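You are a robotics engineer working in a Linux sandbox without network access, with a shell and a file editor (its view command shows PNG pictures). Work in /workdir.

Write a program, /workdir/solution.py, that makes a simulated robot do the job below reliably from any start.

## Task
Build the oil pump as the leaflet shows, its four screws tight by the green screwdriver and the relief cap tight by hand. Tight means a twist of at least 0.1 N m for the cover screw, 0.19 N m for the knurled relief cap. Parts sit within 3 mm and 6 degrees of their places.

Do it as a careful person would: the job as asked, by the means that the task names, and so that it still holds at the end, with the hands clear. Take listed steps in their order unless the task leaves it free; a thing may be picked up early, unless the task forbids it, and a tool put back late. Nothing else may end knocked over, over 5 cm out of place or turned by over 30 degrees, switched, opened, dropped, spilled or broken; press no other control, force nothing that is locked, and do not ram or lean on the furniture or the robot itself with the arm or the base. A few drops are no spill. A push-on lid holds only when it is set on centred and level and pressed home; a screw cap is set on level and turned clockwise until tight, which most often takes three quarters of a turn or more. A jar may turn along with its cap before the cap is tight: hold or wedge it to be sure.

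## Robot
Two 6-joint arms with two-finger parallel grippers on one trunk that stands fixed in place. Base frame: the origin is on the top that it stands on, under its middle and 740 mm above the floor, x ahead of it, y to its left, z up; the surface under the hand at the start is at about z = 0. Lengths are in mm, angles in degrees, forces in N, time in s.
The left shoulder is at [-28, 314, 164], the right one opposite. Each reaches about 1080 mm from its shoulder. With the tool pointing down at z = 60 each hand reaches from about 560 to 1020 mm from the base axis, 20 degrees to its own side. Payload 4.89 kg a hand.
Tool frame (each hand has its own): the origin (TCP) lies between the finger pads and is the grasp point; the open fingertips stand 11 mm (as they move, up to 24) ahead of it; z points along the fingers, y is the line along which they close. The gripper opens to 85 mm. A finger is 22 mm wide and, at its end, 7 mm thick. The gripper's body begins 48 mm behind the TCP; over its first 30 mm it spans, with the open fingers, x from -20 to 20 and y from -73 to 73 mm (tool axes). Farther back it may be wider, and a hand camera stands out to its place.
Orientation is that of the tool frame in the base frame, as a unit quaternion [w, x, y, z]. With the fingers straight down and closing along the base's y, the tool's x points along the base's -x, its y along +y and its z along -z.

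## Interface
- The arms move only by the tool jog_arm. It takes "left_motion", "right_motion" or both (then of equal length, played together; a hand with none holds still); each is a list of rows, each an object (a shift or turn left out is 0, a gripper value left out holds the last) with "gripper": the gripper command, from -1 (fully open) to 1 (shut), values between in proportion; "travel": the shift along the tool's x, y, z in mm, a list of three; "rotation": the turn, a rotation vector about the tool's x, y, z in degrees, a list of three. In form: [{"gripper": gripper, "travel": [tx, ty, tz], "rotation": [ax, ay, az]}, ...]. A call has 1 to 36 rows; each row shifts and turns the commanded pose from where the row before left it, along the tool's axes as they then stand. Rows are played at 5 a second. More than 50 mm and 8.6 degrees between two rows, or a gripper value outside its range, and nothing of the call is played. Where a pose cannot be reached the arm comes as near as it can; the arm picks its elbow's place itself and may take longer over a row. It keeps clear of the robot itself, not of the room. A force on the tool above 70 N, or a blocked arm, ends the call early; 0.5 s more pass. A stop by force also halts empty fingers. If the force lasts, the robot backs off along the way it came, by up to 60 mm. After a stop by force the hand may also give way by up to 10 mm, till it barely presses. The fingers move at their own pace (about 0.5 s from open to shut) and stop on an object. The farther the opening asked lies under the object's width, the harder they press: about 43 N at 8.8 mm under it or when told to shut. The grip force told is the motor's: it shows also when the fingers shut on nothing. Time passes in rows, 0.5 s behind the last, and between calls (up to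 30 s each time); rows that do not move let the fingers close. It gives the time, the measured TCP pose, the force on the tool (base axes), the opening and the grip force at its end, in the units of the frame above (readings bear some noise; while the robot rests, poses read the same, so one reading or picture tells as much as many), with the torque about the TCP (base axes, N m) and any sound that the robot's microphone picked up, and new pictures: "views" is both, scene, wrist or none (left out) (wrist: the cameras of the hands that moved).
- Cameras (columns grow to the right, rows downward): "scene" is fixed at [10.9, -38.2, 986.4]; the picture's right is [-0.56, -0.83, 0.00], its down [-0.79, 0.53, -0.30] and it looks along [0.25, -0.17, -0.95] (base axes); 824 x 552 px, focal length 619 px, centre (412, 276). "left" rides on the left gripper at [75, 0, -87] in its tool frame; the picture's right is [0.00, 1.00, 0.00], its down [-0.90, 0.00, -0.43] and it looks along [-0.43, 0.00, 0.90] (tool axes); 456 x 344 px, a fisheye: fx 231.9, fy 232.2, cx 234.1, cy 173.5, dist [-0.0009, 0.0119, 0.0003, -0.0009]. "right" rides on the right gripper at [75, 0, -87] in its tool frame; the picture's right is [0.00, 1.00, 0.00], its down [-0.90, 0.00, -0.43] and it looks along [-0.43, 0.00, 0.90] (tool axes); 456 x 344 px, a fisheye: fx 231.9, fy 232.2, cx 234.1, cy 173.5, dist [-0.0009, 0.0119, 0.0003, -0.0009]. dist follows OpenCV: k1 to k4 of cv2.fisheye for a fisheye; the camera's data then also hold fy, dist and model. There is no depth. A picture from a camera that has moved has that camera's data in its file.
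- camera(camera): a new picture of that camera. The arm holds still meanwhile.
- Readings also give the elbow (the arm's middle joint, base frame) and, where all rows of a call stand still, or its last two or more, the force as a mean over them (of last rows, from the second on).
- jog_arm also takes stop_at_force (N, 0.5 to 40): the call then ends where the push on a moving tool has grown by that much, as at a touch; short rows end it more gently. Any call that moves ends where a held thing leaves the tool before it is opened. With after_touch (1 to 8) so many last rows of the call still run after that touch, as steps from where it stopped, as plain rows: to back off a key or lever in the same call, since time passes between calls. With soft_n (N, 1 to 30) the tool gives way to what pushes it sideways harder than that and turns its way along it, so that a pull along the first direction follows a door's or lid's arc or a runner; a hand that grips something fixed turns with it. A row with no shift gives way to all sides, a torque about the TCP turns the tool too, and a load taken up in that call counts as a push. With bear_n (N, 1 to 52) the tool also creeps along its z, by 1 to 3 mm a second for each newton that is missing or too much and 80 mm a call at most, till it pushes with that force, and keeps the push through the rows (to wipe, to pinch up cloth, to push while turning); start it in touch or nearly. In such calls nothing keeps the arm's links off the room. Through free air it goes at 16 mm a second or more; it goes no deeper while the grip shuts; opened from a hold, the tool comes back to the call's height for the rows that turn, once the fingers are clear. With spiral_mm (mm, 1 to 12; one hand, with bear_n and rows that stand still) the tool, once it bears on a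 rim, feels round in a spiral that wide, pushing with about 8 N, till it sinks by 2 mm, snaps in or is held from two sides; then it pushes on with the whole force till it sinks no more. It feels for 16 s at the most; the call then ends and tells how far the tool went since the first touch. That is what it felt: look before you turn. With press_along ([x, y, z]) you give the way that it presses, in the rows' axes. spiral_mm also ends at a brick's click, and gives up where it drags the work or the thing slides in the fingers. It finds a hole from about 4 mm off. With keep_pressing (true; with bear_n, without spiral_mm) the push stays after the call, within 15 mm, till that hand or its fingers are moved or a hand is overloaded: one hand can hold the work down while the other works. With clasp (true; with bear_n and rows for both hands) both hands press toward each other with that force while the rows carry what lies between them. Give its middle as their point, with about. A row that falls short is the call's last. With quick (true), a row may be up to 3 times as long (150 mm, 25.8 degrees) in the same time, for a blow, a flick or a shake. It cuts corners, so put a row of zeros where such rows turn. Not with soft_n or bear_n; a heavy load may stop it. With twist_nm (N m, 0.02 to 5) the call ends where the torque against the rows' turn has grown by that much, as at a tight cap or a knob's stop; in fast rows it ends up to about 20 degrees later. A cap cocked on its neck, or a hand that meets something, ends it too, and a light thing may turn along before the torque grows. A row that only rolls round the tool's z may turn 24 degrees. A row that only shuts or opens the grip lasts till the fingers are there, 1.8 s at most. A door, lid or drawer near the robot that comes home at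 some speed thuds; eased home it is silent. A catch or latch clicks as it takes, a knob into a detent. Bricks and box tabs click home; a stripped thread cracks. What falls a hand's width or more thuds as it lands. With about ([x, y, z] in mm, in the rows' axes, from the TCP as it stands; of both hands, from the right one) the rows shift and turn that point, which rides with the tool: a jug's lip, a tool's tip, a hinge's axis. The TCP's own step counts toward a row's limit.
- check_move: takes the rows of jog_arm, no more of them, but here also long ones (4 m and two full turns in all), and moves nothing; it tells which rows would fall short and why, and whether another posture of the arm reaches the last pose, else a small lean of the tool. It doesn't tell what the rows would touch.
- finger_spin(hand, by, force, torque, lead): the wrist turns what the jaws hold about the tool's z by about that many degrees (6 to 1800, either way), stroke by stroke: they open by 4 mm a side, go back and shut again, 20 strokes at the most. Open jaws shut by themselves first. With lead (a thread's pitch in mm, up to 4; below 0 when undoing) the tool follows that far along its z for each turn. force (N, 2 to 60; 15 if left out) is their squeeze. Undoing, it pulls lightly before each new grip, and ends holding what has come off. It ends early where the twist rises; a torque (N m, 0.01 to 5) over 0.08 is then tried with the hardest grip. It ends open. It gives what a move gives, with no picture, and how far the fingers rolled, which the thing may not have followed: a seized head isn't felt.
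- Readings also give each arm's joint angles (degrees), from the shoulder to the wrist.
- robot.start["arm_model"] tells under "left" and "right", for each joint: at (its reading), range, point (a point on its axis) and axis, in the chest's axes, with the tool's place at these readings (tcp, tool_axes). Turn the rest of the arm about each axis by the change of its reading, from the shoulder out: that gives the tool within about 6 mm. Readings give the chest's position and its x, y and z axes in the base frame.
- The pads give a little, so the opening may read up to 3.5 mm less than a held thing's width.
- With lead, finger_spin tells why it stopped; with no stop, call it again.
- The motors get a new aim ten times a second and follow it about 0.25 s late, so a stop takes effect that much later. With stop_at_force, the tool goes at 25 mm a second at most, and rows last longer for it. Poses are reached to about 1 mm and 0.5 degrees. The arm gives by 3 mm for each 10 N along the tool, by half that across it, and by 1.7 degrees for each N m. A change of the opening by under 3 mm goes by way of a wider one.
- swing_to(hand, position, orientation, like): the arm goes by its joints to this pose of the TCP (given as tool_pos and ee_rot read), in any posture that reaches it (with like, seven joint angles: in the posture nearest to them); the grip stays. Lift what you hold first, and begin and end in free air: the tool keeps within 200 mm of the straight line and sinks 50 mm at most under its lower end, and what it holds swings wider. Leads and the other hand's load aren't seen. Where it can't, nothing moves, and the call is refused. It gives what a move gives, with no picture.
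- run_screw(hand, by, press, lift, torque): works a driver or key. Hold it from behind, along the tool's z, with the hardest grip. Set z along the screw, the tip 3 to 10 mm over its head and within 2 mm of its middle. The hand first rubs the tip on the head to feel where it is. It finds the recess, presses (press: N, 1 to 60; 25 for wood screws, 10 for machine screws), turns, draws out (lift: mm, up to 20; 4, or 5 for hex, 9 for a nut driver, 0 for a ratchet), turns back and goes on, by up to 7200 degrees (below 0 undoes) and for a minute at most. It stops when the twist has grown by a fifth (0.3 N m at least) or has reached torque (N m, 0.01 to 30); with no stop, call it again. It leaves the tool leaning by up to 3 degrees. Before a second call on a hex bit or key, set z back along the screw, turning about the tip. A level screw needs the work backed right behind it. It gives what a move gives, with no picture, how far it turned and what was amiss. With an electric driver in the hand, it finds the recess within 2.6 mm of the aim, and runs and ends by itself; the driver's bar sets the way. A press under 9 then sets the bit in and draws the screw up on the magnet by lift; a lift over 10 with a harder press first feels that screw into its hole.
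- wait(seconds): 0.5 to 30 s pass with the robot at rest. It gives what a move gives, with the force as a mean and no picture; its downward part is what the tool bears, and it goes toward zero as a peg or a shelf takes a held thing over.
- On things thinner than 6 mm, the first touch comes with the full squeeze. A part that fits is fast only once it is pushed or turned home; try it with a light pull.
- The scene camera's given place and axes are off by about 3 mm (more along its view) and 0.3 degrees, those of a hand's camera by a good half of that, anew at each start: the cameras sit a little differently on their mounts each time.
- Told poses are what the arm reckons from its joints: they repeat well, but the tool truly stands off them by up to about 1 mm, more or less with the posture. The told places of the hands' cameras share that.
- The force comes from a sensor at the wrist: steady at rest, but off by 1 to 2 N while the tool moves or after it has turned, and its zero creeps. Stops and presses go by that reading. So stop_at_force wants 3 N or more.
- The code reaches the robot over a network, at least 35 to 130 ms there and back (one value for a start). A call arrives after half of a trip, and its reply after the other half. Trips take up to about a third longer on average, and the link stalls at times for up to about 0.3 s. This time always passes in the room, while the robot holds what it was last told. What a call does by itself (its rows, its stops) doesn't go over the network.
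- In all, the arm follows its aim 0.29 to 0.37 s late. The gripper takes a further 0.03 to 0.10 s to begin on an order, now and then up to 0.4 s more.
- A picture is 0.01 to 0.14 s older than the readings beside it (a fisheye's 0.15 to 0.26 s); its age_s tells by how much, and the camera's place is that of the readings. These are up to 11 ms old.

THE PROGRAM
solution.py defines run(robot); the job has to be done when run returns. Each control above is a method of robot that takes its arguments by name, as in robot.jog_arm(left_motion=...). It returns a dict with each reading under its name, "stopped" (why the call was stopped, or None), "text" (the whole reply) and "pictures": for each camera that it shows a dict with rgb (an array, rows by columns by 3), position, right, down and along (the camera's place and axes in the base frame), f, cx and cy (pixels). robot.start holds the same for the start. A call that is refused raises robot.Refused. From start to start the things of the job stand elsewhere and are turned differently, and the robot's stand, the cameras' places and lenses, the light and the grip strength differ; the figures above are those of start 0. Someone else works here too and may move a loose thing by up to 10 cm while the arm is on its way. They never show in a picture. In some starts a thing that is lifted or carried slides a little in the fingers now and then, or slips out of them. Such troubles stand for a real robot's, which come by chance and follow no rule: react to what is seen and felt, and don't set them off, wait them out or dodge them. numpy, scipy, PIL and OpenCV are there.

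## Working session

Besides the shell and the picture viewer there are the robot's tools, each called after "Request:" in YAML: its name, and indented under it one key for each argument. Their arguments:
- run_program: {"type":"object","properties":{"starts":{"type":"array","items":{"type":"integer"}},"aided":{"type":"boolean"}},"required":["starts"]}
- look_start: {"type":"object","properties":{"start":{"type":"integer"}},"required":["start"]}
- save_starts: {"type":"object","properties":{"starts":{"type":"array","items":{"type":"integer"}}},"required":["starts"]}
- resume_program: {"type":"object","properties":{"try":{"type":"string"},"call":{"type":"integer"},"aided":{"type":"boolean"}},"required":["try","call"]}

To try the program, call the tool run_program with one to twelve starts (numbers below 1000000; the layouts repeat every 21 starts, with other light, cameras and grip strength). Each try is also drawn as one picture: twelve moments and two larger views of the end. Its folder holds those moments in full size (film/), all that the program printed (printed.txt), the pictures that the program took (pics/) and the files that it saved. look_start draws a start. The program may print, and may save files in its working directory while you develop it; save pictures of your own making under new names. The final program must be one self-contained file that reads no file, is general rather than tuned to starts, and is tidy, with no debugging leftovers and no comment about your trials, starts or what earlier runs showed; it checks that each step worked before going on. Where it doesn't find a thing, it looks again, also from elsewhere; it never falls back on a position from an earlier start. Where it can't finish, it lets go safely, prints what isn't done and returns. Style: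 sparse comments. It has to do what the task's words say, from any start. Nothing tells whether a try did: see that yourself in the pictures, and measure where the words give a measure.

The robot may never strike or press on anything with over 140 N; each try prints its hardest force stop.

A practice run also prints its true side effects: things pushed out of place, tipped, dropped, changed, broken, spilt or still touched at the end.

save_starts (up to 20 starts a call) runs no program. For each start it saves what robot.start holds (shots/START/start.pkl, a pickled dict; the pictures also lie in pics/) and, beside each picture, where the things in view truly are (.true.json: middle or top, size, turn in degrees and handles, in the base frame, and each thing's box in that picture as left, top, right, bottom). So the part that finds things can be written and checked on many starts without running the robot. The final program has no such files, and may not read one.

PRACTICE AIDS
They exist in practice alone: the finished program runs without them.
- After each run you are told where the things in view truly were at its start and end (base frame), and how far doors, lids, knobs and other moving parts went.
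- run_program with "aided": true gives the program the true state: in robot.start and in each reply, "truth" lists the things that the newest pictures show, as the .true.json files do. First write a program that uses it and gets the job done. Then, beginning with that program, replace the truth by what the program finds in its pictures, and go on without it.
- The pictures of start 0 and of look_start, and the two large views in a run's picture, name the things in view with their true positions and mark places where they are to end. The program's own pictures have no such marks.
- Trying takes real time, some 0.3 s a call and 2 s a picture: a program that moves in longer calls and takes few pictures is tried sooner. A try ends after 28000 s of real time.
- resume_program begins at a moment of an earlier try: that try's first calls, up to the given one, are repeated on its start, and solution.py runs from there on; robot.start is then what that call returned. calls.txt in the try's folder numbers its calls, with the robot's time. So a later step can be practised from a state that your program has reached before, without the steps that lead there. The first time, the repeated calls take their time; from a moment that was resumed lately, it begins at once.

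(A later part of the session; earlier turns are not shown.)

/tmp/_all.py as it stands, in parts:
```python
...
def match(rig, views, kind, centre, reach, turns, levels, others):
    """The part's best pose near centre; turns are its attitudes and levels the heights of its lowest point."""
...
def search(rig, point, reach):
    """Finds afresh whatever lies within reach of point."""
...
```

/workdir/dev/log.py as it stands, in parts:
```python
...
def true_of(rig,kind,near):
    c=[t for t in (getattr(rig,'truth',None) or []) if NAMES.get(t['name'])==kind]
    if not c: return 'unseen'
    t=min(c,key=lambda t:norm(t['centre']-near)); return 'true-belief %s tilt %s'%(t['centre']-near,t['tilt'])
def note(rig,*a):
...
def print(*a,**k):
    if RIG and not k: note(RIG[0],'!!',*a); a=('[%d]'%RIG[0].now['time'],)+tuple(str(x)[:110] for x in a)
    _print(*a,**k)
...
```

```bash
cd /workdir; for s in 2 3 4 7; do echo == $s; awk '/GAUGED/{f=1} f' runs/027_start$s/trace.txt | grep -vE "station|setback" | sed 's/the bit has //; s/true-belief/tb/' | cut -c1-150 | head -26; done
```

```text
== 2
[952 p77 c530] GAUGED (array([ 2.4, -4.3,  0.9]), array([-1.4, -0.8, -0. ]))
[958 p77 c531] SCREW [20.  43.  67.5] lean 0.0 [-37.2 -38.9 128.4  89.5  90.   -7.2]
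[963 p78 c534]   hover driver gap 33.2 tb [ 3.9 -2.2 -2.5] tilt 88
[969 p78 c536]   sink [20.6 42.2 67.8] row 13: touch
[1028 p78 c538]   work [15.  43.2 70. ] lean 2.6 q6 126 gap 33.2 turned: 767.0
[1083 p78 c539]   work [10.3 39.5 67.5] lean 3.8 q6 108 gap 32.8 turned: 911.0
[1104 p78 c540]   work [19.7 32.4 61.3] lean 4.3 q6 55 gap 32.8 turned: 301.0; stopped: the twist has grown
[1106 p78 c542] SCREW [-20.  -43.   67.5] lean 0.0 [-60.5 -41.8 129.3  87.5  90.  -15.5]
[1110 p79 c546]   hover driver gap 32.8 tb [-0.3  0.8 -1. ] tilt 91
[1117 p79 c548]   sink [-19.5 -43.4  59.6] row 20: touch
[1181 p79 c550]   work [-18.1 -43.   60.2] lean 4.1 q6 -14 gap 32.3 turned: 0.0; stopped: found no recess
[1184 p79 c554] SCREW [-20.  -43.   67.5] lean 0.0 [-60.5 -41.8 129.3  87.5  90.  -15.5]
[1186 p80 c557]   hover driver gap 32.3 tb [-2.9  3.5 -1.1] tilt 93
[1193 p80 c559]   sink [-21.  -42.   55.5] 
[1257 p80 c561]   work [-30.5 -48.4   9.7] lean 4.1 q6 31 gap 31.9 turned: 0.0; stopped: found no recess
[1261 p80 c565] SCREW [-20.  -43.   67.5] lean 0.0 [-60.5 -41.8 129.3  87.5  90.  -15.5]
[1264 p81 c568]   hover driver gap 31.9 tb [-4.4  0.2 -1.1] tilt 92
[1271 p81 c570]   sink [-20.2 -43.9  55.1] 
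[1335 p81 c572]   work [-22.7 -51.7  10.7] lean 6.1 q6 3 gap 31.9 turned: 0.0; stopped: found no recess
[1339 p81 c576] SCREW [-20.  -43.   67.5] lean 0.0 [-60.5 -41.8 129.3  87.5  90.  -15.5]
[1342 p82 c579]   hover driver gap 31.9 tb [-4.2  0.9 -1.1] tilt 93
[1348 p82 c581]   sink [-19.2 -43.5  55.5] 
[1394 p82 c583]   work [-55.9 -31.6  16. ] lean 7.2 q6 141 gap 31.9 turned: 423.0; stopped: it turns freely and follows no thread
[1398 p82 c587] SCREW [-20.  -43.   67.5] lean 0.0 [-60.5 -41.8 129.3  87.5  90.  -15.5]
[1405 p83 c590]   hover driver gap 31.9 tb [-6.   2.4 -0.6] tilt 94
[1411 p83 c592]   sink [-20.2 -42.   55.3] 
== 3
[946 p72 c517] GAUGED (array([1. , 1.1, 0.2]), array([0.4, 0. , 0. ]))
[955 p72 c519] SCREW [20.  43.  67.5] lean 0.0 [ 26.1 -17.7 118.1 100.3  90.   -3.9]
[962 p73 c522]   hover driver gap 33.1 tb [ 3.6  2.3 -2.1] tilt 86
[967 p73 c524]   sink [20.5 42.6 70.5] row 11: touch
[1030 p73 c526]   work [17.4 41.8 70.3] lean 0.5 q6 131 gap 33.1 turned: 937.0
[1085 p73 c527]   work [17.8 40.5 67.6] lean 0.9 q6 111 gap 32.0 turned: 911.0
[1095 p73 c528]   work [22.1 40.5 61.8] lean 1.3 q6 39 gap 32.0 turned: 95.0; stopped: the twist has grown
[1097 p73 c530] SCREW [-20.  -43.   67.5] lean 0.0 [ 13.5 -33.1 126.2  93.2  90.  -16.5]
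[1101 p74 c534]   hover driver gap 32.0 tb [ 2.1  1.9 -2.1] tilt 87
[1107 p74 c536]   sink [-19.  -42.5  69.1] row 14: touch
[1171 p74 c538]   work [-22.3 -42.2  69.9] lean 1.1 q6 13 gap 32.0 turned: 0.0; stopped: found no recess
[1175 p74 c542] SCREW [-20.  -43.   67.5] lean 0.0 [ 13.5 -33.1 126.2  93.2  90.  -16.5]
[1177 p75 c545]   hover driver gap 32.0 tb [ 1.4  1.7 -2.8] tilt 88
[1182 p75 c547]   sink [-20.  -42.4  70.1] row 11: touch
[1239 p75 c549]   work [-25.  -44.7  72.1] lean 1.6 q6 141 gap 32.0 turned: 100.0
[1289 p75 c550]   work [-24.8 -44.9  77.2] lean 1.5 q6 135 gap 32.0 turned: 582.0
[1341 p75 c551]   work [-25.3 -46.4  74.3] lean 1.9 q6 115 gap 32.0 turned: 911.0
[1356 p75 c552]   work [-21.3 -47.5  74.3] lean 2.0 q6 81 gap 24.6 turned: 29.0; stopped: the twist has grown
[1358 p75 c554] SCREW [-20.   43.   67.5] lean 0.0 [ 29.2 -22.1 120.8  98.7  90.  -15.8]
[1363 p76 c557]   hover driver gap 24.6 tb [  0.3   1.4 -14.1] tilt 88
[1366 p76 c558]   sink [-18.9  43.6  82.3] row 6: touch
[1430 p76 c560]   work [-23.8  39.3  83.2] lean 1.8 q6 29 gap 24.6 turned: 0.0; stopped: found no recess
[1433 p76 c564] SCREW [-20.   43.   67.5] lean 0.0 [ 29.2 -22.1 120.8  98.7  90.  -15.8]
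[1437 p77 c567]   hover driver gap 24.6 tb [  0.6   1.1 -14.3] tilt 88
[1440 p77 c569]   sink [-19.5  43.5  82. ] row 3: touch
[1504 p77 c571]   work [-34.   38.9  78. ] lean 2.0 q6 141 gap 24.6 turned: 351.0; stopped: it turns freely and follows no thread
== 4
[902 p68 c492] GAUGED (array([0.4, 2.6, 0. ]), array([ 0.8, -0.1,  0. ]))
[908 p68 c493] SCREW [20.  43.  67.5] lean 0.0 [-35.3 -38.6 128.3  89.6  90.   -5.3]
[913 p69 c496]   hover driver gap 31.9 tb [ 3.5 -3.  -1.5] tilt 87
[918 p69 c498]   sink [19.6 43.1 68. ] row 13: touch
[977 p69 c500]   work [19.8 42.6 71.4] lean 0.8 q6 125 gap 31.9 turned: 765.0
[1029 p69 c501]   work [18.1 43.8 68.4] lean 1.0 q6 104 gap 31.9 turned: 908.0
[1050 p69 c502]   work [18.1 41.6 61.6] lean 0.6 q6 47 gap 31.9 turned: 298.0; stopped: the twist has grown
[1052 p69 c504] SCREW [-20.  -43.   67.5] lean 0.0 [-58.6 -41.8 129.2  87.4  90.  -13.6]
[1056 p70 c508]   hover driver gap 31.9 tb [ 3.  -1.5 -3.9] tilt 87
[1061 p70 c510]   sink [-19. -43.  72.] row 10: touch
[1124 p70 c512]   work [-10.1 -36.4  74.3] lean 0.2 q6 141 gap 31.9 turned: 420.0; stopped: it turns freely and follows no thread
[1127 p70 c516] SCREW [-20.  -43.   67.5] lean 0.0 [-58.6 -41.8 129.2  87.4  90.  -13.6]
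[1134 p71 c519]   hover driver gap 31.9 tb [ 4.6 -1.1 -9.9] tilt 87
[1139 p71 c521]   sink [-19.8 -42.   68.8] row 13: touch
[1203 p71 c523]   work [-18.8 -36.7  68.7] lean 0.5 q6 31 gap 31.9 turned: 0.0; stopped: found no recess
[1207 p71 c527] SCREW [-20.  -43.   67.5] lean 0.0 [-58.6 -41.8 129.2  87.4  90.  -13.6]
[1210 p72 c530]   hover driver gap 24.9 tb [  2.3  -1.1 -19.3] tilt 88
[1213 p72 c531]   sink [-20.3 -43.1  87.4] row 6: touch
[1272 p72 c533]   work [-21.9 -40.   87.8] lean 1.0 q6 127 gap 24.9 turned: 795.0
[1336 p72 c534]   work [-21.5 -40.2  88.6] lean 0.8 q6 139 gap 24.9 turned: 837.0
[1352 p72 c535]   work [-23.5 -43.   86.3] lean 1.0 q6 82 gap 24.9 turned: 73.0; stopped: the twist has grown
[1354 p72 c537] SCREW [-20.   43.   67.5] lean 0.0 [-42.4 -47.  130.5  83.5  90.  -12.4]
[1360 p73 c540]   hover driver gap 24.9 tb [  2.3  -0.6 -26. ] tilt 87
[1361 p73 c541]   sink [-20.4  42.7  94.6] row 4: touch
[1425 p73 c543]   work [-22.5  41.9  94. ] lean 0.7 q6 16 gap 24.9 turned: 0.0; stopped: found no recess
[1427 p73 c545] SCREW [-20.   43.   67.5] lean 0.0 [-42.4 -47.  130.5  83.5  90.  -12.4]
== 7
[898 p68 c503] GAUGED (array([ 1.,  3., -1.]), array([ 1. , -0.3,  0. ]))
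[907 p68 c505] SCREW [20.  43.  67.5] lean 0.0 [ 26.6 -17.6 117.8 100.2  90.   -3.4]
[913 p69 c508]   hover driver gap 33.6 tb [ 3.3  1.9 -1.1] tilt 87
[919 p69 c510]   sink [20.  42.5 67.5] row 14: touch
[984 p69 c512]   work [18.  40.6 69.8] lean 1.3 q6 131 gap 33.2 turned: 866.0
[1038 p69 c513]   work [17.3 37.4 67.4] lean 1.3 q6 111 gap 33.2 turned: 911.0
[1048 p69 c514]   work [21.  38.  61.2] lean 1.6 q6 78 gap 33.2 turned: 140.0; stopped: the twist has grown
[1050 p69 c516] SCREW [-20.  -43.   67.5] lean 0.0 [ 14.2 -33.  126.   93.1  90.  -15.8]
[1055 p70 c520]   hover driver gap 33.2 tb [ 1.7  2.1 -0.8] tilt 88
[1060 p70 c522]   sink [-19.5 -43.1  69.3] row 11: touch
[1118 p70 c524]   work [-33.7 -42.5  65.2] lean 1.7 q6 135 gap 33.2 turned: 392.0; stopped: it turns freely and follows no thread
[1122 p70 c528] SCREW [-20.  -43.   67.5] lean 0.0 [ 14.2 -33.  126.   93.1  90.  -15.8]
[1128 p71 c531]   hover driver gap 33.2 tb [ 0.9  2.6 -1.5] tilt 88
[1133 p71 c533]   sink [-20.1 -42.2  69.1] row 11: touch
[1170 p71 c535]   work [-33.2 -40.1  65.3] lean 1.9 q6 140 gap 32.8 turned: 361.0; stopped: it turns freely and follows no thread
[1173 p71 c539] SCREW [-20.  -43.   67.5] lean 0.0 [ 14.2 -33.  126.   93.1  90.  -15.8]
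[1179 p72 c542]   hover driver gap 32.8 tb [ 0.5  2.4 -0.7] tilt 89
[1186 p72 c544]   sink [-20.8 -44.1  63. ] row 17: touch
[1238 p72 c546]   work [-30.6 -39.   65.6] lean 2.2 q6 140 gap 32.8 turned: 522.0; stopped: it turns freely and follows no thread
[1242 p72 c550] SCREW [-20.  -43.   67.5] lean 0.0 [ 14.2 -33.  126.   93.1  90.  -15.8]
[1248 p73 c553]   hover driver gap 32.8 tb [-0.4  2.1 -1.8] tilt 89
[1255 p73 c555]   sink [-18.8 -44.2  62.6] row 19: touch
[1286 p73 c557]   work [-38.6 -45.6  65.4] lean 2.8 q6 130 gap 32.8 turned: 353.0; stopped: it turns freely and follows no thread
[1289 p73 c561] SCREW [-20.  -43.   67.5] lean 0.0 [ 14.2 -33.  126.   93.1  90.  -15.8]
[1296 p74 c564]   hover driver gap 32.8 tb [-1.1  1.8 -1.2] tilt 90
[1302 p74 c566]   sink [-20.  -42.3  60. ] row 20: touch
```

```bash
cd /workdir; for s in 13 14 18; do echo == $s; awk '/GAUGED/{f=1} f' runs/027_start$s/trace.txt | grep -vE "station|setback" | sed 's/the bit has //; s/true-belief/tb/' | cut -c1-150 | head -30; done; ls exps; ls runs
```

```text
== 13
[955 p70 c507] GAUGED (array([ 1.2, -1.3,  1.1]), array([-0.4, -0.3, -0. ]))
[961 p70 c508] SCREW [20.  43.  67.5] lean 0.0 [ 25.6 -18.  118.3 100.4  90.   -4.4]
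[968 p71 c511]   hover driver gap 33.6 tb [ 3.5  2.7 -2.4] tilt 87
[974 p71 c513]   sink [20.  44.2 68.1] row 13: touch
[1034 p71 c515]   work [19.7 41.6 70.2] lean 0.8 q6 125 gap 33.6 turned: 803.0
[1089 p71 c516]   work [19.5 41.  68.3] lean 1.4 q6 106 gap 33.6 turned: 906.0
[1108 p71 c517]   work [22.9 44.1 61.7] lean 1.8 q6 20 gap 33.3 turned: 274.0; stopped: the twist has grown
[1110 p71 c519] SCREW [-20.  -43.   67.5] lean 0.0 [ 12.9 -33.3 126.4  93.1  90.  -17.1]
[1114 p72 c523]   hover driver gap 33.3 tb [ 1.9  2.1 -1.9] tilt 88
[1120 p72 c525]   sink [-20.6 -43.   69.6] row 13: touch
[1181 p72 c527]   work [-21.6 -45.   74. ] lean 1.0 q6 137 gap 33.3 turned: 450.0
[1234 p72 c528]   work [-19.5 -44.7  70.8] lean 0.9 q6 121 gap 33.3 turned: 965.0
[1282 p72 c529]   work [-20.1 -39.5  61.4] lean 0.9 q6 -60 gap 33.3 turned: 798.0; stopped: the twist has grown
[1284 p72 c531] SCREW [-20.   43.   67.5] lean 0.0 [ 28.8 -22.3 121.   98.7  90.  -16.2]
[1287 p73 c534]   hover driver gap 33.3 tb [ 2.7  1.6 -1.5] tilt 88
[1292 p73 c536]   sink [-19.5  43.5  69.7] row 12: touch
[1354 p73 c538]   work [-21.8  38.8  70.5] lean 1.5 q6 137 gap 33.3 turned: 451.0
[1406 p73 c539]   work [-20.8  38.8  69.4] lean 2.1 q6 122 gap 32.6 turned: 965.0
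[1455 p73 c540]   work [-19.1  38.9  67. ] lean 2.1 q6 106 gap 32.6 turned: 965.0
[1465 p73 c541]   work [-15.6  43.   61.3] lean 2.1 q6 40 gap 32.6 turned: 171.0; stopped: the twist has grown
[1467 p73 c543] SCREW [ 20.  -43.   67.5] lean 0.0 [ 11.1 -27.6 123.9  96.3  90.   -3.9]
[1471 p74 c547]   hover driver gap 32.6 tb [ 1.4  0.4 -1.9] tilt 88
[1476 p74 c549]   sink [ 19.8 -44.   69.3] row 12: touch
[1523 p74 c551]   work [  9.8 -40.5  60.1] lean 1.9 q6 141 gap 32.3 turned: 190.0; stopped: left its recess
[1527 p74 c555] SCREW [ 20.  -43.   67.5] lean 0.0 [ 11.1 -27.6 123.9  96.3  90.   -3.9]
[1533 p75 c558]   hover driver gap 32.3 tb [ 0.9 -0.5 -1.9] tilt 89
[1539 p75 c560]   sink [ 19.6 -42.3  68.8] row 13: touch
[1597 p75 c562]   work [  6.2 -45.   65.6] lean 1.4 q6 137 gap 32.3 turned: 399.0; stopped: it turns freely and follows no thread
[1601 p75 c566] SCREW [ 20.  -43.   67.5] lean 0.0 [ 11.1 -27.6 123.9  96.3  90.   -3.9]
[1607 p76 c569]   hover driver gap 32.3 tb [ 0.3  0.1 -1.4] tilt 89
== 14
[1145 p83 c612] GAUGED (array([ 0.5, -0.1,  0.4]), array([0.1, 0.1, 0. ]))
[1152 p83 c614] SCREW [20.  43.  67.5] lean 0.0 [-63.8 -42.4 129.4  87.   90.   -3.8]
[1156 p84 c617]   hover driver gap 33.3 tb [ 1.1 -3.7 -1.4] tilt 87
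[1161 p84 c619]   sink [18.9 41.9 69.3] hardest press of base, trunk or arm so far: 64 N; row 12: touch
[1228 p84 c621]   work [18.1 43.3 68.9] lean 0.8 q6 133 gap 33.3 hardest press of base, trunk or arm so far: 64 N; turned: 916.0
[1285 p84 c622]   work [16.1 43.4 66.7] lean 1.1 q6 113 gap 33.3 hardest press of base, trunk or arm so far: 64 N; turned: 908.0
[1295 p84 c623]   work [15.9 41.  60.7] lean 1.5 q6 85 gap 33.3 hardest press of base, trunk or arm so far: 64 N; turned: 140.0; stopped: the twist ha
[1297 p84 c625] SCREW [-20.  -43.   67.5] lean 0.0 [-80.6 -37.1 127.7  90.6  90.   -5.6]
[1302 p85 c629]   hover driver gap 33.3 tb [ 0.4 -2.7 -1. ] tilt 88
[1308 p85 c631]   sink [-19.7 -43.4  69. ] hardest press of base, trunk or arm so far: 64 N; row 13: touch
[1370 p85 c633]   work [-23.7 -24.5  64.9] lean 3.4 q6 144 gap 32.7 hardest press of base, trunk or arm so far: 64 N; turned: 420.0; stopped: it turns
[1374 p85 c637] SCREW [-20.  -43.   67.5] lean 0.0 [-80.6 -37.1 127.7  90.6  90.   -5.6]
[1381 p86 c640]   hover driver gap 32.7 tb [ 1.   1.8 -1.6] tilt 91
[1388 p86 c642]   sink [-20.4 -41.9  59.1] hardest press of base, trunk or arm so far: 64 N; row 20: touch
[1452 p86 c644]   work [-23.1 -40.2  59.5] lean 2.8 q6 19 gap 32.7 hardest press of base, trunk or arm so far: 64 N; turned: 0.0; stopped: found no re
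[1456 p86 c648] SCREW [-20.  -43.   67.5] lean 0.0 [-80.6 -37.1 127.7  90.6  90.   -5.6]
[1459 p87 c651]   hover driver gap 32.7 tb [ 0.2  3.4 -1.7] tilt 93
[1466 p87 c653]   sink [-19.9 -43.5  58.6] hardest press of base, trunk or arm so far: 64 N; row 21: touch
[1531 p87 c655]   work [-22.7 -42.2  59.4] lean 3.0 q6 16 gap 32.3 hardest press of base, trunk or arm so far: 64 N; turned: 0.0; stopped: found no re
[1535 p87 c659] SCREW [-20.  -43.   67.5] lean 0.0 [-80.6 -37.1 127.7  90.6  90.   -5.6]
[1537 p88 c662]   hover driver gap 32.3 tb [-0.6  5.8 -0.7] tilt 94
[1545 p88 c664]   sink [-18.8 -43.1  58.3] hardest press of base, trunk or arm so far: 64 N; row 21: touch
[1610 p88 c666]   work [-23.6 -41.7  59.2] lean 2.8 q6 11 gap 32.3 hardest press of base, trunk or arm so far: 64 N; turned: 0.0; stopped: found no re
[1614 p88 c670] SCREW [-20.  -43.   67.5] lean 0.0 [-80.6 -37.1 127.7  90.6  90.   -5.6]
[1616 p89 c673]   hover driver gap 32.3 tb [-0.1  5.5 -1.2] tilt 94
[1624 p89 c675]   sink [-21.9 -42.7  58.5] hardest press of base, trunk or arm so far: 64 N; row 21: touch
[1688 p89 c677]   work [-24.5 -38.6  59. ] lean 2.7 q6 26 gap 32.0 hardest press of base, trunk or arm so far: 64 N; turned: 0.0; stopped: found no re
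[1692 p89 c681] SCREW [-20.  -43.   67.5] lean 0.0 [-80.6 -37.1 127.7  90.6  90.   -5.6]
[1695 p90 c684]   hover driver gap 32.0 tb [-0.5  5.2 -0.5] tilt 94
[1703 p90 c686]   sink [-20.2 -43.7  58. ] hardest press of base, trunk or arm so far: 64 N
== 18
[1106 p69 c529] GAUGED (array([ 1. , -0.5,  5.4]), array([-0.1, -0.6, -0. ]))
[1112 p69 c530] SCREW [20.  43.  67.5] lean 0.0 [-32.7 -49.7 131.7  82.   90.   -2.7]
[1117 p70 c533]   hover driver gap 33.5 tb [ 3.3 -2.6 -1.6] tilt 87
[1123 p70 c535]   sink [20.4 43.5 67.7] row 13: touch
[1187 p70 c537]   work [18.6 43.1 69.6] lean 0.6 q6 126 gap 33.2 turned: 824.0
[1240 p70 c538]   work [18.5 42.1 67.6] lean 0.8 q6 107 gap 33.2 turned: 907.0
[1257 p70 c539]   work [22.6 42.8 61.3] lean 1.3 q6 -27 gap 33.2 turned: 228.0; stopped: the twist has grown
[1259 p70 c541] SCREW [-20.  -43.   67.5] lean 1.5 [-62.7 -54.5 132.2  77.   91.3 -92.7]
[1263 p71 c545]   hover driver gap 33.2 tb [ 2.4  1.7 -2.2] tilt 89
[1269 p71 c547]   sink [-17.6 -42.2  67.6] row 15: touch
[1321 p71 c549]   work [-24.1 -33.1  65.5] lean 2.5 q6 138 gap 33.2 turned: 90.0; stopped: found no recess
[1325 p71 c553] SCREW [-20.  -43.   67.5] lean 1.5 [-62.7 -54.5 132.2  77.   91.3 -92.7]
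[1334 p72 c556]   hover driver gap 33.2 tb [ 1.6  1.4 -1.7] tilt 89
[1339 p72 c558]   sink [-20.1 -41.9  68.8] row 13: touch
[1393 p72 c560]   work [-19.7 -38.1  67.4] lean 3.1 q6 145 gap 33.2 turned: 180.0
[1445 p72 c561]   work [-27.7 -45.9  65.6] lean 3.2 q6 140 gap 32.7 turned: 544.0
[1453 p72 c562]   work [-24.3 -50.   60.1] lean 1.9 q6 4 gap 32.7 turned: 0.0; stopped: the arm has no room here
[1458 p72 c566] SCREW [-20.  -43.   67.5] lean 1.5 [-62.7 -54.5 132.2  77.   91.3 -92.7]
[1462 p73 c569]   hover driver gap 32.7 tb [ 3.5  1.3 -1.5] tilt 89
[1468 p73 c571]   sink [-20.7 -43.9  68. ] row 13: touch
[1531 p73 c573]   work [-24.5 -43.9  72.8] lean 2.7 q6 137 gap 32.7 turned: 50.0
[1580 p73 c574]   work [-23.4 -41.3  68.1] lean 3.6 q6 124 gap 32.4 turned: 905.0
[1612 p73 c575]   work [-20.8 -46.7  61. ] lean 3.3 q6 41 gap 32.4 turned: 456.0; stopped: the twist has grown
[1615 p73 c577] SCREW [-20.   43.   67.5] lean 0.0 [-42.3 -59.5 132.7  73.1  90.  -87.3]
[1624 p74 c582]   hover driver gap 32.4 tb [ 1.7  0.8 -1.1] tilt 89
[1629 p74 c584]   sink [-19.5  43.3  69. ] row 13: touch
[1655 p74 c586]   work [-30.4  41.9  62.6] lean 1.6 q6 86 gap 32.1 the right upper arm leant on something, up to 7 N; turned: 171.0; stopped: left its
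[1659 p74 c590] SCREW [-20.   43.   67.5] lean 0.0 [-42.3 -59.5 132.7  73.1  90.  -87.3]
[1666 p75 c593]   hover driver gap 32.1 tb [-1.3 -1.6 -0.8] tilt 92
[1673 p75 c595]   sink [-20.6  44.3  55.3] 
collect.py
e1.py
e2.py
e3.py
e4.py
p1.py
002_start1
003_start0
004_start0
005_start0
006_start2
007_start10
008_start10
009_start8
010_start10
011_start10
012_start10
013_start13
014_start13
015_start13
016_start13
017_start13
018_start13
019_start13
020_start0
020_start12
021_start0
021_start14
021_start16
021_start18
021_start19
021_start4
022_start16
023_start16
024_start16
025_start16
026_start3
026_start8
027_start0
027_start1
027_start13
027_start14
027_start16
027_start18
027_start2
027_start3
027_start4
027_start6
027_start7
027_start8
```

```bash
cd /workdir; cat runs/027_start8/trace.txt | sed 's/true-belief/tb/' | cut -c1-240 | head -75
```

```text
[161 p27 c91] BALKED right  [-103.7  -35.5  138.9   80.3   99.8  -50.5] [-111.  -36.  139.   79.   99. -109.] [-10.  -14.8 105.   90.   89.9  -0.2]
[228 p39 c133] survey [ 299.9 -587.     0.4] extra {} missing {} real 523
[228 p39 c133] TAKE dowel [ -40.4 -172.7   24.5] tilt 0 right cost 0.9 w8/24 pitch 0 to [ 0.  45.  16.5] 0
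[268 p40 c139]   there True tb [ 0.7 -0.3  0.1] tilt 0
[273 p40 c142]   gap 8.0 off [ 0.3  0.  -0.3]
[279 p41 c147]   hover dowel gap 8.0 tb [ 0.  -0.2 -0.4] tilt 0
[279 p41 c147]   station [-0.5  0.   0. ]
[288 p41 c150]   sink [-0.3 45.1 15.8] row 14: touch
[298 p41 c157]   sink tool [ 0.2 44.9 80.4] row 15: touch
[300 p41 c159]   proud dowel -1.5
[300 p41 c159] DONE dowel
[300 p41 c159] TAKE dowel [ -40.1 -210.5   24.5] tilt 0 right cost 0.6 w8/24 pitch 0 to [  0.  -45.   16.5] 0
[307 p42 c164]   there True tb [ 0.7 -0.7  0.1] tilt 0
[313 p42 c167]   gap 8.0 off [0.3 0.  0. ]
[319 p43 c172]   hover dowel gap 8.0 tb [-0.2 -0.6 -0.1] tilt 0
[319 p43 c172]   station [-0.4  0.1  0. ]
[328 p43 c175]   sink [  0.1 -44.9  16. ] row 14: touch
[338 p43 c182]   sink tool [  0.1 -45.3  80.4] row 14: touch
[340 p43 c184]   proud dowel -1.5
[340 p43 c184] DONE dowel
[340 p43 c184] TAKE housing [108.2 182.1   8.6] tilt 0 right cost 1.3 w58/74 pitch 0 to [ 0. -0. 28.] 0
[350 p44 c190]   there True tb [ 0.3 -1.   0. ] tilt 0
[356 p44 c193]   gap 58.1 off [ 0.5 -0.   0.3]
[360 p44 c195] !! setback: a straight move ended early: stopped in row 6 (right hand): the held thing left the tool; the commanded pose is now the measured one
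[389 p49 c214] searched [108.  182.2  86.7] 130 [('housing', [108.0, 182.0, 9.0], 0, 0.84), ('drive', [223.0, 275.0, 33.0], 0, 0.5), ('bush', [145.0, 311.0, 10.0], 0, 0.65)]
[389 p49 c214] TAKE housing [108.2 182.2   8.6] tilt 0 left cost 6.3 w58/74 pitch 0 to [130.  220.   -0.4] 0
[425 p50 c220]   there True tb [-0.4 -0.1  0. ] tilt 0
[432 p50 c223]   gap 58.1 off [-0.1  0.  -0.3]
[439 p51 c228]   hover housing gap 58.1 tb [-0.3 -0.3 -0.4] tilt 0
[447 p51 c230]   sink [129.2 219.4  -0. ] row 15: touch
[452 p51 c234] TAKE housing [129.2 219.3   8.7] tilt 0 right cost 2.4 w58/74 pitch 0 to [ 0. -0. 28.] 0
[467 p52 c240]   there True tb [ 1.3 -0.1 -0.1] tilt 0
[474 p52 c243]   gap 58.1 off [-0.5  0.   0.3]
[480 p53 c248]   hover housing gap 58.1 tb [ 0.6 -0.   0.3] tilt 0
[480 p53 c248]   station [-0.6 -0.1  0. ]
[491 p53 c251]   sink [-0.7 -0.2 27.9] row 29: touch
[501 p53 c258]   sink tool [ 0.3 -0.3 66.6] row 13: touch
[503 p53 c260]   proud housing -0.8
[503 p53 c260] DONE housing
[503 p53 c260] TAKE drive [222.9 275.2  33.1] tilt 0 right cost 0.6 w12/28 pitch 0 to [ 0.  16.  17.5] 0
[512 p54 c265]   there True tb [ 0.7 -0.9  0.5] tilt 0
[517 p54 c268]   gap 11.9 off [-0.3  0.  -0.6]
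[526 p55 c273]   hover drive gap 11.9 tb [0.1 0.4 0. ] tilt 0
[526 p55 c273]   station [-0.1  0.   0. ]
[536 p55 c276]   sink [-0.5 16.1 16.6] 
[547 p55 c283]   sink tool [  0.2  16.8 107.8] row 14: touch
[549 p55 c285]   proud drive -1.2
[549 p55 c285] DONE drive
[549 p55 c285] TAKE idler [ 68.4 -88.6  18.2] tilt 90 right cost 10.4 w12/21 pitch 77 to [  0.  -16.   17.5] 0
[558 p56 c290]   there True tb [ 1.5 -0.4  0.4] tilt 90
[564 p56 c293]   gap 11.9 off [0.7 0.  0.2]
[573 p57 c300]   hover idler gap 11.9 tb [-0.1  0.9 -1.5] tilt 5
[573 p57 c300]   station [ 0. -0.  0.]
[580 p57 c303]   sink [ -0.1 -16.7  33.7] row 7: touch
[585 p57 c306]   sink [  0.2 -16.   34.1] row 7: touch
[590 p57 c309]   sink [ -0.5 -16.2  33.9] row 8: touch
[591 p57 c310]   bear (11,) {} [ -0.4 -16.6  33.1] 
[596 p57 c311]   bear (11,) {'twist': 18} [ -0.2 -16.2  30.2] 
[604 p57 c312]   bear (11,) {'spiral_mm': 3} [  0.7 -18.3  27.2] the right tool went since the first touch: [1.4, -3.4, -3.4]; row 5: it sank and bears again, or is held from two sides
[605 p57 c313]   sink [  0.6 -18.8  26.9] row 4: touch
[607 p57 c314]   bear (11,) {} [  0.3 -19.4  26.2] 
[612 p57 c315]   bear (11,) {'twist': 18} [  0.  -19.9  24.2] 
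[626 p57 c323]   sink tool [ -0.8 -16.6  93.1] row 14: touch
[628 p57 c325]   proud idler 0.1
[628 p57 c325] DONE idler
[628 p57 c325] TAKE cover [112.4  43.6   5.6] tilt 0 right cost 1.5 w58/74 pitch 0 to [ 0. -0. 46.] 0
[633 p58 c330]   there True tb [ 0.5 -0.2 -0. ] tilt 0
[640 p58 c333]   gap 58.1 off [-0.2  0.   0.1]
[646 p59 c339]   hover cover gap 58.1 tb [-0.1  0.4 -0.4] tilt 0
[646 p59 c339]   station [-0.4 -0.3 -0. ]
[654 p59 c342]   sink [-0.5 -0.5 65.3] row 23: touch
[656 p59 c343]   bear (11,) {} [-0.2 -0.3 62.7] 
[661 p59 c344]   bear (11,) {'twist': 1.5} [-0.1 -0.3 61.7] 
[678 p59 c345]   bear (11,) {'spiral_mm': 3} [-0.   2.1 59.3] the right tool went since the first touch: [0.4, 2.5, -2.4]
[684 p59 c346]   bear (11,) {'spiral_mm': 6} [ 2.1  1.3 59.8] the right tool went since the first touch: [1.8, -0.8, 0.4]; row 5: it sank and bears again, or is held from two sides
```

```bash
cd /workdir; cat runs/027_start6/trace.txt | sed 's/true-belief/tb/' | cut -c1-300 | sed -n 1,75p
```

```text
[220 p35 c116] survey [ 299.9 -187.4   -0.7] extra {} missing {} real 530
[220 p35 c116] TAKE dowel [ -39.8 -172.8   24.5] tilt 0 left cost 1.1 w8/24 pitch 0 to [ 0.  45.  16.5] 0
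[266 p36 c122]   there True tb [0.1 0.3 1.2] tilt 0
[271 p36 c125]   gap 8.0 off [-0.   0.   0.4]
[278 p37 c130]   hover dowel gap 8.0 tb [ 0.  -0.6  0.5] tilt 0
[278 p37 c130]   station [ 0.  -0.1 -0. ]
[285 p37 c133]   sink [-0.2 45.2 26.6] row 7: touch
[287 p37 c134]   bear (11,) {} [ 0.  45.1 15.8] 
[288 p37 c135]   sink [ 0.1 44.9 15.9] 
[299 p37 c142]   sink tool [ 0.5 44.7 81.4] row 15: touch
[302 p37 c144]   proud dowel -0.5
[302 p37 c144] DONE dowel
[302 p37 c144] TAKE dowel [ -40.1 -210.9   24.5] tilt 0 left cost 0.9 w8/24 pitch 0 to [ -0.  -45.   16.5] 0
[308 p38 c149]   there True tb [0.3 0.2 1.2] tilt 0
[314 p38 c152]   gap 8.0 off [0.1 0.  0.2]
[319 p39 c157]   hover dowel gap 8.0 tb [0.7 0.1 0.2] tilt 0
[319 p39 c157]   station [-0.1  0.1 -0. ]
[327 p39 c160]   sink [ -0.3 -44.5  26.4] row 8: touch
[329 p39 c161]   bear (11,) {} [ -0.3 -45.   16. ] 
[330 p39 c162]   sink [ -0.1 -44.9  16. ] 
[342 p39 c169]   sink tool [  0.  -45.2  81.3] row 14: touch
[344 p39 c171]   proud dowel -0.6
[344 p39 c171] DONE dowel
[344 p39 c171] TAKE housing [-139.6   -0.1    9.7] tilt 0 left cost 1.3 w58/74 pitch 0 to [ 0.  0. 28.] 0
[352 p40 c177]   there True tb [-0.1  0.5  0. ] tilt 0
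[359 p40 c180]   gap 58.0 off [-0.2  0.   1.1]
[365 p41 c185]   hover housing gap 58.0 tb [0.3 0.2 0.7] tilt 0
[365 p41 c185]   station [-0.1 -0.3 -0. ]
[376 p41 c188]   sink [-0.2 -0.3 28.4] row 29: touch
[387 p41 c195]   sink tool [ 0.1  0.2 67.5] row 14: touch
[389 p41 c197]   proud housing 0.1
[389 p41 c197] DONE housing
[389 p41 c197] TAKE drive [ 11.8 275.9  34.2] tilt 0 right cost 0.6 w12/28 pitch 0 to [ 0.  16.  17.5] 0
[402 p42 c203]   there False tb [-54.6  38.5 -17.5] tilt 109
[418 p45 c213] searched [ 11.8 275.9  34.2] 45 [('drive', [-43.0, 314.0, 17.0], 107, 0.68)]
[418 p45 c213] !! setback: the drive is not where it was
[423 p45 c215] TAKE drive [-43.5 314.3  16.7] tilt 107 right cost 6.9 w12/28 pitch 48 to [ 0.  16.  17.5] 0
[439 p46 c221]   there True tb [ 0.7  0.4 -0. ] tilt 109
[446 p46 c224]   gap 12.1 off [-0.3  0.   0.6]
[458 p47 c231]   hover drive gap 12.1 tb [ 0.9 -0.3  0.3] tilt 1
[458 p47 c231]   station [-0.1 -0.3  0. ]
[465 p47 c234]   sink [-0.  15.8 35.3] row 6: touch
[466 p47 c235]   bear (11,) {} [-0.1 16.4 34.8] 
[483 p47 c236]   bear (11,) {'spiral_mm': 3} [-0.8 17.4 30.2] the right tool went since the first touch: [-0.9, 0.7, -4.5]
[485 p47 c237]   sink [-1.  18.6 29.8] row 4: touch
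[486 p47 c238]   bear (11,) {} [-0.9 18.4 29.7] 
[503 p47 c239]   bear (11,) {'spiral_mm': 3} [-5.2 20.3 23.5] the right tool went since the first touch: [-1.9, 2.0, -5.8]
[505 p47 c240]   sink [-5.6 21.5 23.3] row 4: touch
[518 p47 c248]   sink tool [ -0.   15.9 118.6] row 8: touch
[520 p47 c249]   bear (18,) {'rows': 8} tool [  1.3  16.9 118.2] 
[523 p47 c251]   proud drive 9.2
[523 p47 c251] !! setback: the drive is not in its seat
[523 p47 c251] TAKE drive [ 0.  16.  60.2] tilt 0 right cost 0.3 w12/28 pitch 0 to [ 0.  16.  17.5] 0
[528 p48 c256]   there False tb [-0.8  3.4  1.5] tilt 18
[534 p48 c259]   gap 12.1 off [ 0.2  0.  -0.1]
[539 p49 c264]   hover drive gap 12.1 tb [0.3 4.  1. ] tilt 19
[539 p49 c264]   station [ 0.1 -0.2 -0. ]
[547 p49 c267]   sink [ 0.2 16.  26.5] row 14: touch
[549 p49 c268]   bear (11,) {} [ 0.7 16.8 26. ] 
[561 p49 c269]   bear (11,) {'spiral_mm': 3} [ 2.  21.4 20.8] the right tool went since the first touch: [-1.0, 4.5, -5.4]; row 5: it sank and bears again, or is held from two sides
[562 p49 c270]   sink [ 2.  22.1 19.8] row 5: touch
[576 p49 c279]   proud drive -4.8
[600 p54 c295] searched [-0.  16.  46.2] 130 [('drive', [104.0, 71.0, 34.0], 0, 0.91), ('cap', [62.0, 15.0, 20.0], 0, 0.61), ('cover', [124.0, 82.0, 7.0], 0, 0.78), ('bush', [-57.0, 90.0, 11.0], 0, 0.56), ('screw', [129.0, -25.0, 21.0], 0, 0.76)]
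[600 p54 c295] !! setback: the drive is not in its seat
[600 p54 c295] TAKE drive [103.8  71.   34.2] tilt 0 right cost 0.4 w12/28 pitch 0 to [ 0.  16.  17.5] 0
[617 p55 c300]   there False tb [-102.6  -48.6   23.5] tilt 39
[640 p58 c316] searched [103.8  71.   34.2] 45 [('cover', [124.0, 82.0, 7.0], 0, 0.86)]
[670 p64 c335] searched [103.8  71.   34.2] 130 [('cover', [124.0, 82.0, 7.0], 0, 0.79), ('cap', [62.0, 15.0, 20.0], 0, 0.75), ('bush', [148.0, 168.0, 11.0], 0, 0.77), ('screw', [129.0, -25.0, 21.0], 0, 0.79)]
[857 p93 c435] survey [ 299.9 -187.4   -0.7] extra {} missing {'drive': 1} real 1560
[857 p93 c435] !! setback: the fingers did not shut on the drive
[1076 p126 c547] survey [ 299.9 -187.4   -0.7] extra {} missing {'drive': 1} real 1822
[1076 p126 c547] !! setback: no drive is to be seen
[1257 p153 c632] survey [ 299.9 -187.4   -0.7] extra {} missing {'drive': 1} real 2077
[1257 p153 c632] !! setback: no drive is to be seen
[1439 p180 c717] survey [ 299.9 -187.4   -0.7] extra {} missing {'drive': 1} real 2325
```

```bash
cd /workdir; for s in 1 2 3 4 7 13 14 18; do echo == $s; awk '/TAKE driver/{exit} 1' runs/027_start$s/trace.txt | python3 -c "
import sys,re
out=[];cur=''
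for l in sys.stdin:
    l=re.sub(r'^\[.*?\] ','',l.strip()).strip()
    if l.startswith('TAKE'):
        m=re.match(r'TAKE (\w+) .*tilt (\d+) (\w)\w+ cost (\S+) \S+ pitch (\d+)',l); out.append(cur); cur='%s t%s %s c%s p%s'%m.groups()
    elif l.startswith('hover'):
        m=re.search(r'belief \[(.*?)\] tilt (\d+)',l); cur+=' h[%s]t%s'%(' '.join(m.group(1).split()),m.group(2)) if m else ' h?'
    elif l.startswith('sink ['): cur+=' s'+l.split(']')[0].split()[-1]
    elif l.startswith('bear'): cur+=' B'+('sp' if 'spiral' in l else 'tw' if 'twist' in l else '')+re.search(r'\[(.*?)\]',l).group(1).split()[-1]
    elif l.startswith('proud'): cur+=' P'+l.split()[-1]
    elif l.startswith('!!'): cur+=' '+l[:60]
    elif l.startswith('BALK'): cur+=' BALK'
    elif l.startswith('survey'): cur+=' '+l
print('\n'.join(out+[cur]))
"; done
```

```text
== 1
 survey [ 300.  -187.5   -0.6] extra {} missing {} real 488
dowel t0 l c1.1 p0 h[0.3 -0.8 1.]t0 s15.9 P-0.9
dowel t0 l c0.9 p0 h[0.5 -0.1 0.4]t0 s27.2 B21.9 s18.2 P-0.7
housing t0 r c9.3 p0 h[0.3 0.3 -0.4]t0 s28.8 P0.0
drive t0 r c0.3 p0 h[0. -0.2 0.1]t0 s17.6 P-0.4
idler t0 r c0.6 p0 h[0.2 -0.1 0.4]t0 s34.8 s34.8 s34.6 B29.5 s19.1 P-0.5
cover t0 r c1.3 p0 h[0.5 1.1 0.5]t0 s47. P0.2
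bush t0 r c1.0 p0 h[0.5 0.4 0.1]t0 s47.6 P-0.1
bush t0 r c1.1 p0 h[0.2 0.5 0.6]t0 s58.3 B57.3 Bsp46.5 s46.5 P0.0
screw t0 r c0.9 p0 h[0.6 -0.5 0.4]t1 s27.9 P0.0
screw t0 r c1.0 p0 !! setback: the screw is not where it was
screw t0 r c1.0 p0 h[0.9 0.2 0.5]t1 s28. P-0.1
screw t0 r c3.6 p12 h[-0.2 -0.1 -0.1]t0 s34. P-0.2
screw t0 r c4.6 p24 h[-0.6 0.4 0.3]t0 s31.8 P-0.3
== 2
 survey [ 300.3 -487.6   -0.3] extra {} missing {} real 462
dowel t0 r c1.7 p11 h[0.4 -0.5 0.3]t0 s16.3 P-1.5
dowel t0 r c0.8 p0 h[-0.3 0.1 -0.1]t0 s16.1 P-1.5
housing t0 r c3.3 p11 h[0.3 0.8 0.5]t0 s28. P-0.5
drive t0 l c1.9 p12 h[-0.2 0.6 0.3]t0 s17.4 P-1.3
idler t0 r c0.6 p0 h[-0.1 0.3 -0.2]t0 s17.3 P-1.1
cover t0 r c1.9 p0 h[0.1 0.5 0.1]t0 s46.5 P-0.4
bush t0 r c1.2 p0 h[-0. 0.3 0.1]t0 s47.5 P-0.8
bush t0 r c5.1 p24 !! setback: a straight move ended early: stopped in row 4 (r BALK
bush t0 l c5.4 p11 h[-0. 0.3 -0.]t2 s0.3
bush t0 r c1.2 p0 h[-0.2 -0.9 -0.2]t0 s47.2 P-0.6
screw t0 r c1.1 p0 h[-0.5 -0.5 -0.3]t0 s27.7 P-0.9
screw t0 r c1.1 p0 h[0.7 0.1 -0.3]t1 s27.4 P-0.9
screw t0 r c2.8 p0 h[0. -0.1 0.6]t1 s31.8 P-0.8
screw t0 r c5.5 p35 h[0.2 -0.2 0.3]t1 s31.4 P-0.8
== 3
 survey [ 300.6 -187.5   -0.4] extra {} missing {} real 493
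dowel t0 l c1.1 p0 h[-0.4 -0.4 0.9]t1 s16. P-0.4
dowel t0 l c0.9 p0 h[-0. 0.5 0.8]t0 s15.7 P-0.5
housing t0 r c1.3 p0 h[-0.9 -0.6 0.5]t0 s28.6 P0.1
drive t0 r c0.6 p0 !! setback: the fingers did not shut on the drive
drive t108 r c8.2 p48 h[0.6 -0.3 -2.6]t1 s20.2 P-0.5
idler t0 r c0.5 p0 h[-0.1 -0.4 0.1]t1 s34.8 s26.5 B17.5 s17.6 P-0.4
cover t0 r c1.3 p0 h[-0.2 -0.4 0.7]t0 s46.7 P0.4
bush t0 l c1.4 p0 h[0.2 -0.1 0.3]t0 s47.4 P0.2
bush t0 l c1.2 p0 h[-0.6 0.4 -0.2]t0 s47.2 P0.0
screw t0 l c1.1 p0 h[-0.1 -0.2 -0.1]t0 s27.6 P0.4
screw t0 r c1.2 p0 h[-0.5 -0.2 0.2]t0 s27.5 P0.1
screw t0 r c1.1 p0 h[0.3 -0.8 -0.6]t0 s27.8 P-0.0
screw t0 r c3.2 p11 h[0.5 -0.7 0.1]t2 s34.1 P0.1
== 4
 survey [ 300.8 -486.6   -0.7] extra {} missing {} real 468
dowel t0 r c1.8 p11 h[-0.8 -0.7 0.6]t0 s16.2 P-0.4
dowel t0 r c0.8 p0 h[0.5 0.2 0.5]t1 s26.9 B18. s17.5 P-0.2
housing t0 r c2.2 p12 h[0. -0.5 0.9]t0 s28.5 P0.6
drive t0 r c0.6 p0 h[-1.1 -1.5 0.]t0 s17.8 P-0.1
idler t0 r c2.7 p23 h[-0.7 -0.1 0.2]t1 s35.4 s35.1 s35.1 B34. Btw27.9 s28. B27.9 Btw16.8 s17.3 P-0.4
cover t0 r c1.9 p0 h[0.2 -0.9 0.9]t0 s47. P1.0
bush t0 r c1.2 p0 h[0.2 -1. 0.6]t0 s47.4 P0.4
bush t0 l c5.2 p24 h[0.7 -1.9 0.5]t2 s48.2 P0.4
screw t0 r c1.0 p0 h[-0.7 -0.1 0.5]t1 s28.3 P0.6
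screw t0 r c1.1 p0 h[0.2 0. -0.2]t2 s58.4 B58.3 Bsp27.7 s27.7 P0.0
screw t0 r c2.8 p0 h[-0.3 -0.5 -0.1]t1 s32.9 P0.2
screw t0 r c1.2 p0 h[0.1 -0.8 0.3]t2 s28.1 P0.2
== 7
 survey [ 300.1 -186.5   -0.7] extra {} missing {} real 502
dowel t0 l c1.1 p0 h[1. -1.1 1.]t0 s26.8 B15.7 s15.7 P-0.2
dowel t0 l c0.9 p0 h[0.6 -0.7 0.8]t0 s26.3 B15.8 s15.9 P-0.3
housing t0 r c1.3 p0 h[0.2 -0.8 0.1]t0 s28.7 P0.2
drive t0 l c0.7 p0 h[0.1 -1.3 -0.4]t0 s17.7 P-0.2
idler t0 r c0.7 p0 h[-1. -0.7 0.1]t1 s35. s35.2 s17.6 P-0.2
cover t0 l c1.7 p0 h[-0. -1.6 -0.4]t0 s46.6 P0.7
bush t0 r c1.1 p0 h[-0.3 -0.8 -0.]t0 s47.7 P0.2
bush t0 r c1.1 p0 h[-0.3 -0.3 -0.3]t0 s57.5 B47.3 s47.2 P-0.0
screw t0 r c0.9 p0 h[0. -0.4 0.]t1 s27.5 P0.1
screw t0 r c0.9 p0 h[1.2 -0.2 0.2]t1 s28. P0.2
screw t0 r c1.0 p0 h[1.3 -0.6 0.1]t2 s27.8 P-0.2
screw t0 r c3.6 p12 h[0.6 0.3 0.]t1 s58.4 B58.4 Bsp28.3 s32.4 P0.1
== 13
 survey [ 299.9 -188.4   -0.2] extra {} missing {} real 448
dowel t0 l c1.1 p0 h[0.1 1.1 0.6]t0 s16.2 P-0.6
dowel t0 l c0.9 p0 h[0.3 0.6 0.]t0 s26.9 B16. s16. P-1.0
housing t0 r c1.3 p0 !! setback: the fingers did not shut on the housing
housing t0 r c1.3 p0 h[0.4 0.6 0.1]t0 s28.1 P-0.1
drive t0 r c0.5 p0 h[0.4 -0.1 -0.3]t0 s17.2 P-0.6
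idler t0 r c0.6 p0 h[0.1 0.2 -0.1]t0 s34.9 s17.2 P-0.8
cover t0 r c1.4 p0 h[-0.1 0.6 0.6]t0 s46.2 P-0.0
bush t0 r c0.9 p0 h[0.8 0. 0.2]t0 s47.1 P0.1
bush t0 r c1.0 p0 h[0.7 0.5 -0.1]t0 s47.3 P-0.2
screw t0 r c0.9 p0 h[-0.1 0.6 0.2]t1 s27.3 P-0.1
screw t0 r c1.1 p0 h[0.2 0.6 0.5]t1 s27.2 P-0.1
screw t0 r c3.4 p12 h[0.5 -0.6 0.4]t1 s45.8 B45.8 Bsp27.7 s32.9 P-0.0
screw t0 r c4.5 p24 h[-1.6 0.2 0.2]t1 s58.4 B58.3 Bsp55.7 Bsp30.2 s33.1 P-0.2
== 14
 BALK survey [ 250.6 -587.1   -0. ] extra {} missing {} real 464
dowel t0 r c1.8 p11 h[0.2 -0.4 -0.1]t0 s26.4 B15.7 s15.5 P-0.6
dowel t0 r c0.6 p0 h[0.2 -0.4 -0.6]t0 s28.3 B19.6 s17.9 P-0.4
housing t0 r c3.1 p11 h[-1. -0.6 0.5]t0 s28.2 P0.2
drive t107 l c18.7 p87 h[-0.2 -1.5 -1.]t90 s20.3
drive t90 r c5.0 p47 h[-0.5 -0.1 -2.]t1 s19.2 P-0.6
idler t0 r c0.6 p0 !! setback: the idler is not where it was
idler t120 r c14.1 p88 h[-0.5 0.1 -0.9]t91 s19.3
idler t90 r c6.1 p59 h[-1.2 0.2 -0.2]t4 s34.2 s35.5 s34.8 B34.4 Btw27.8 s27.6 B27.6 Btw16.1 s16.3 P-0.6
cover t0 r c2.7 p0 h[-1.1 -0.3 0.1]t0 s45.9 P0.2
bush t0 r c1.0 p0 h[0. -0.5 0.4]t0 s46.8 P0.1
bush t0 r c1.2 p0 h[-0.4 -1. -1.5]t0 s48.6 P-0.0
screw t0 r c1.0 p0 h[-0.6 0.1 0.4]t0 s27.5 P-0.0
screw t0 r c1.0 p0 !! setback: the screw is not where it was
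screw t0 r c1.0 p0 h[-0.2 0.2 0.2]t2 s26.9 P0.0
screw t0 r c3.2 p11 h[-0.6 -0.3 1.3]t0 s33.5 P-0.2
screw t86 r c23.7 p87 h[-1.1 -1. 0.4]t85 s2.7
screw t85 r c9.9 p48 h[-0.2 0.4 0.6]t1 s-0.7
screw t0 r c1.0 p0 h[-1.2 0.1 0.]t0 s27.6 P0.0
== 18
 survey [ 249.6 -437.6   -0.4] extra {} missing {} real 505
dowel t0 r c2.1 p12 h[0.3 0.4 0.6]t0 s15.7 P-0.5
dowel t0 r c1.8 p11 h[0.8 -0.5 0.2]t0 s28. B27.9 Bsp15.7 s15.6 P-0.8
housing t0 l c1.7 p0 h[0.1 -0.2 0.5]t0 s28.3 P0.2
drive t0 l c0.8 p0 h[-0.3 0.1 0.2]t0 s17.4 P-0.7
idler t0 l c2.1 p12 h[0.1 -0.1 0.3]t0 s34.7 s34.6 s34.5 B33.5 Btw27.3 s27.3 B27.2 Btw20.1 s19.9 P-0.7
cover t0 l c1.6 p0 h[0.5 0.2 0.2]t0 s46.5 P0.3
bush t0 l c1.3 p0 h[0.1 0.2 -0.1]t1 s47.2 P0.1
bush t0 r c4.9 p23 h[0.1 -0.1 0.5]t0 s47.4 P0.1
screw t0 r c3.3 p11 h[0.1 0.5 -0.1]t1 s33.9 P0.2
screw t0 r c3.4 p12 h[0.5 -0.5 0.4]t1 s34.6 P0.2
screw t0 r c3.5 p12 h[0.4 0.4 0.2]t1 s34.6 P-0.0
screw t0 r c3.5 p12 h[1. 0.4 0.6]t1 s33.8 P0.1
```

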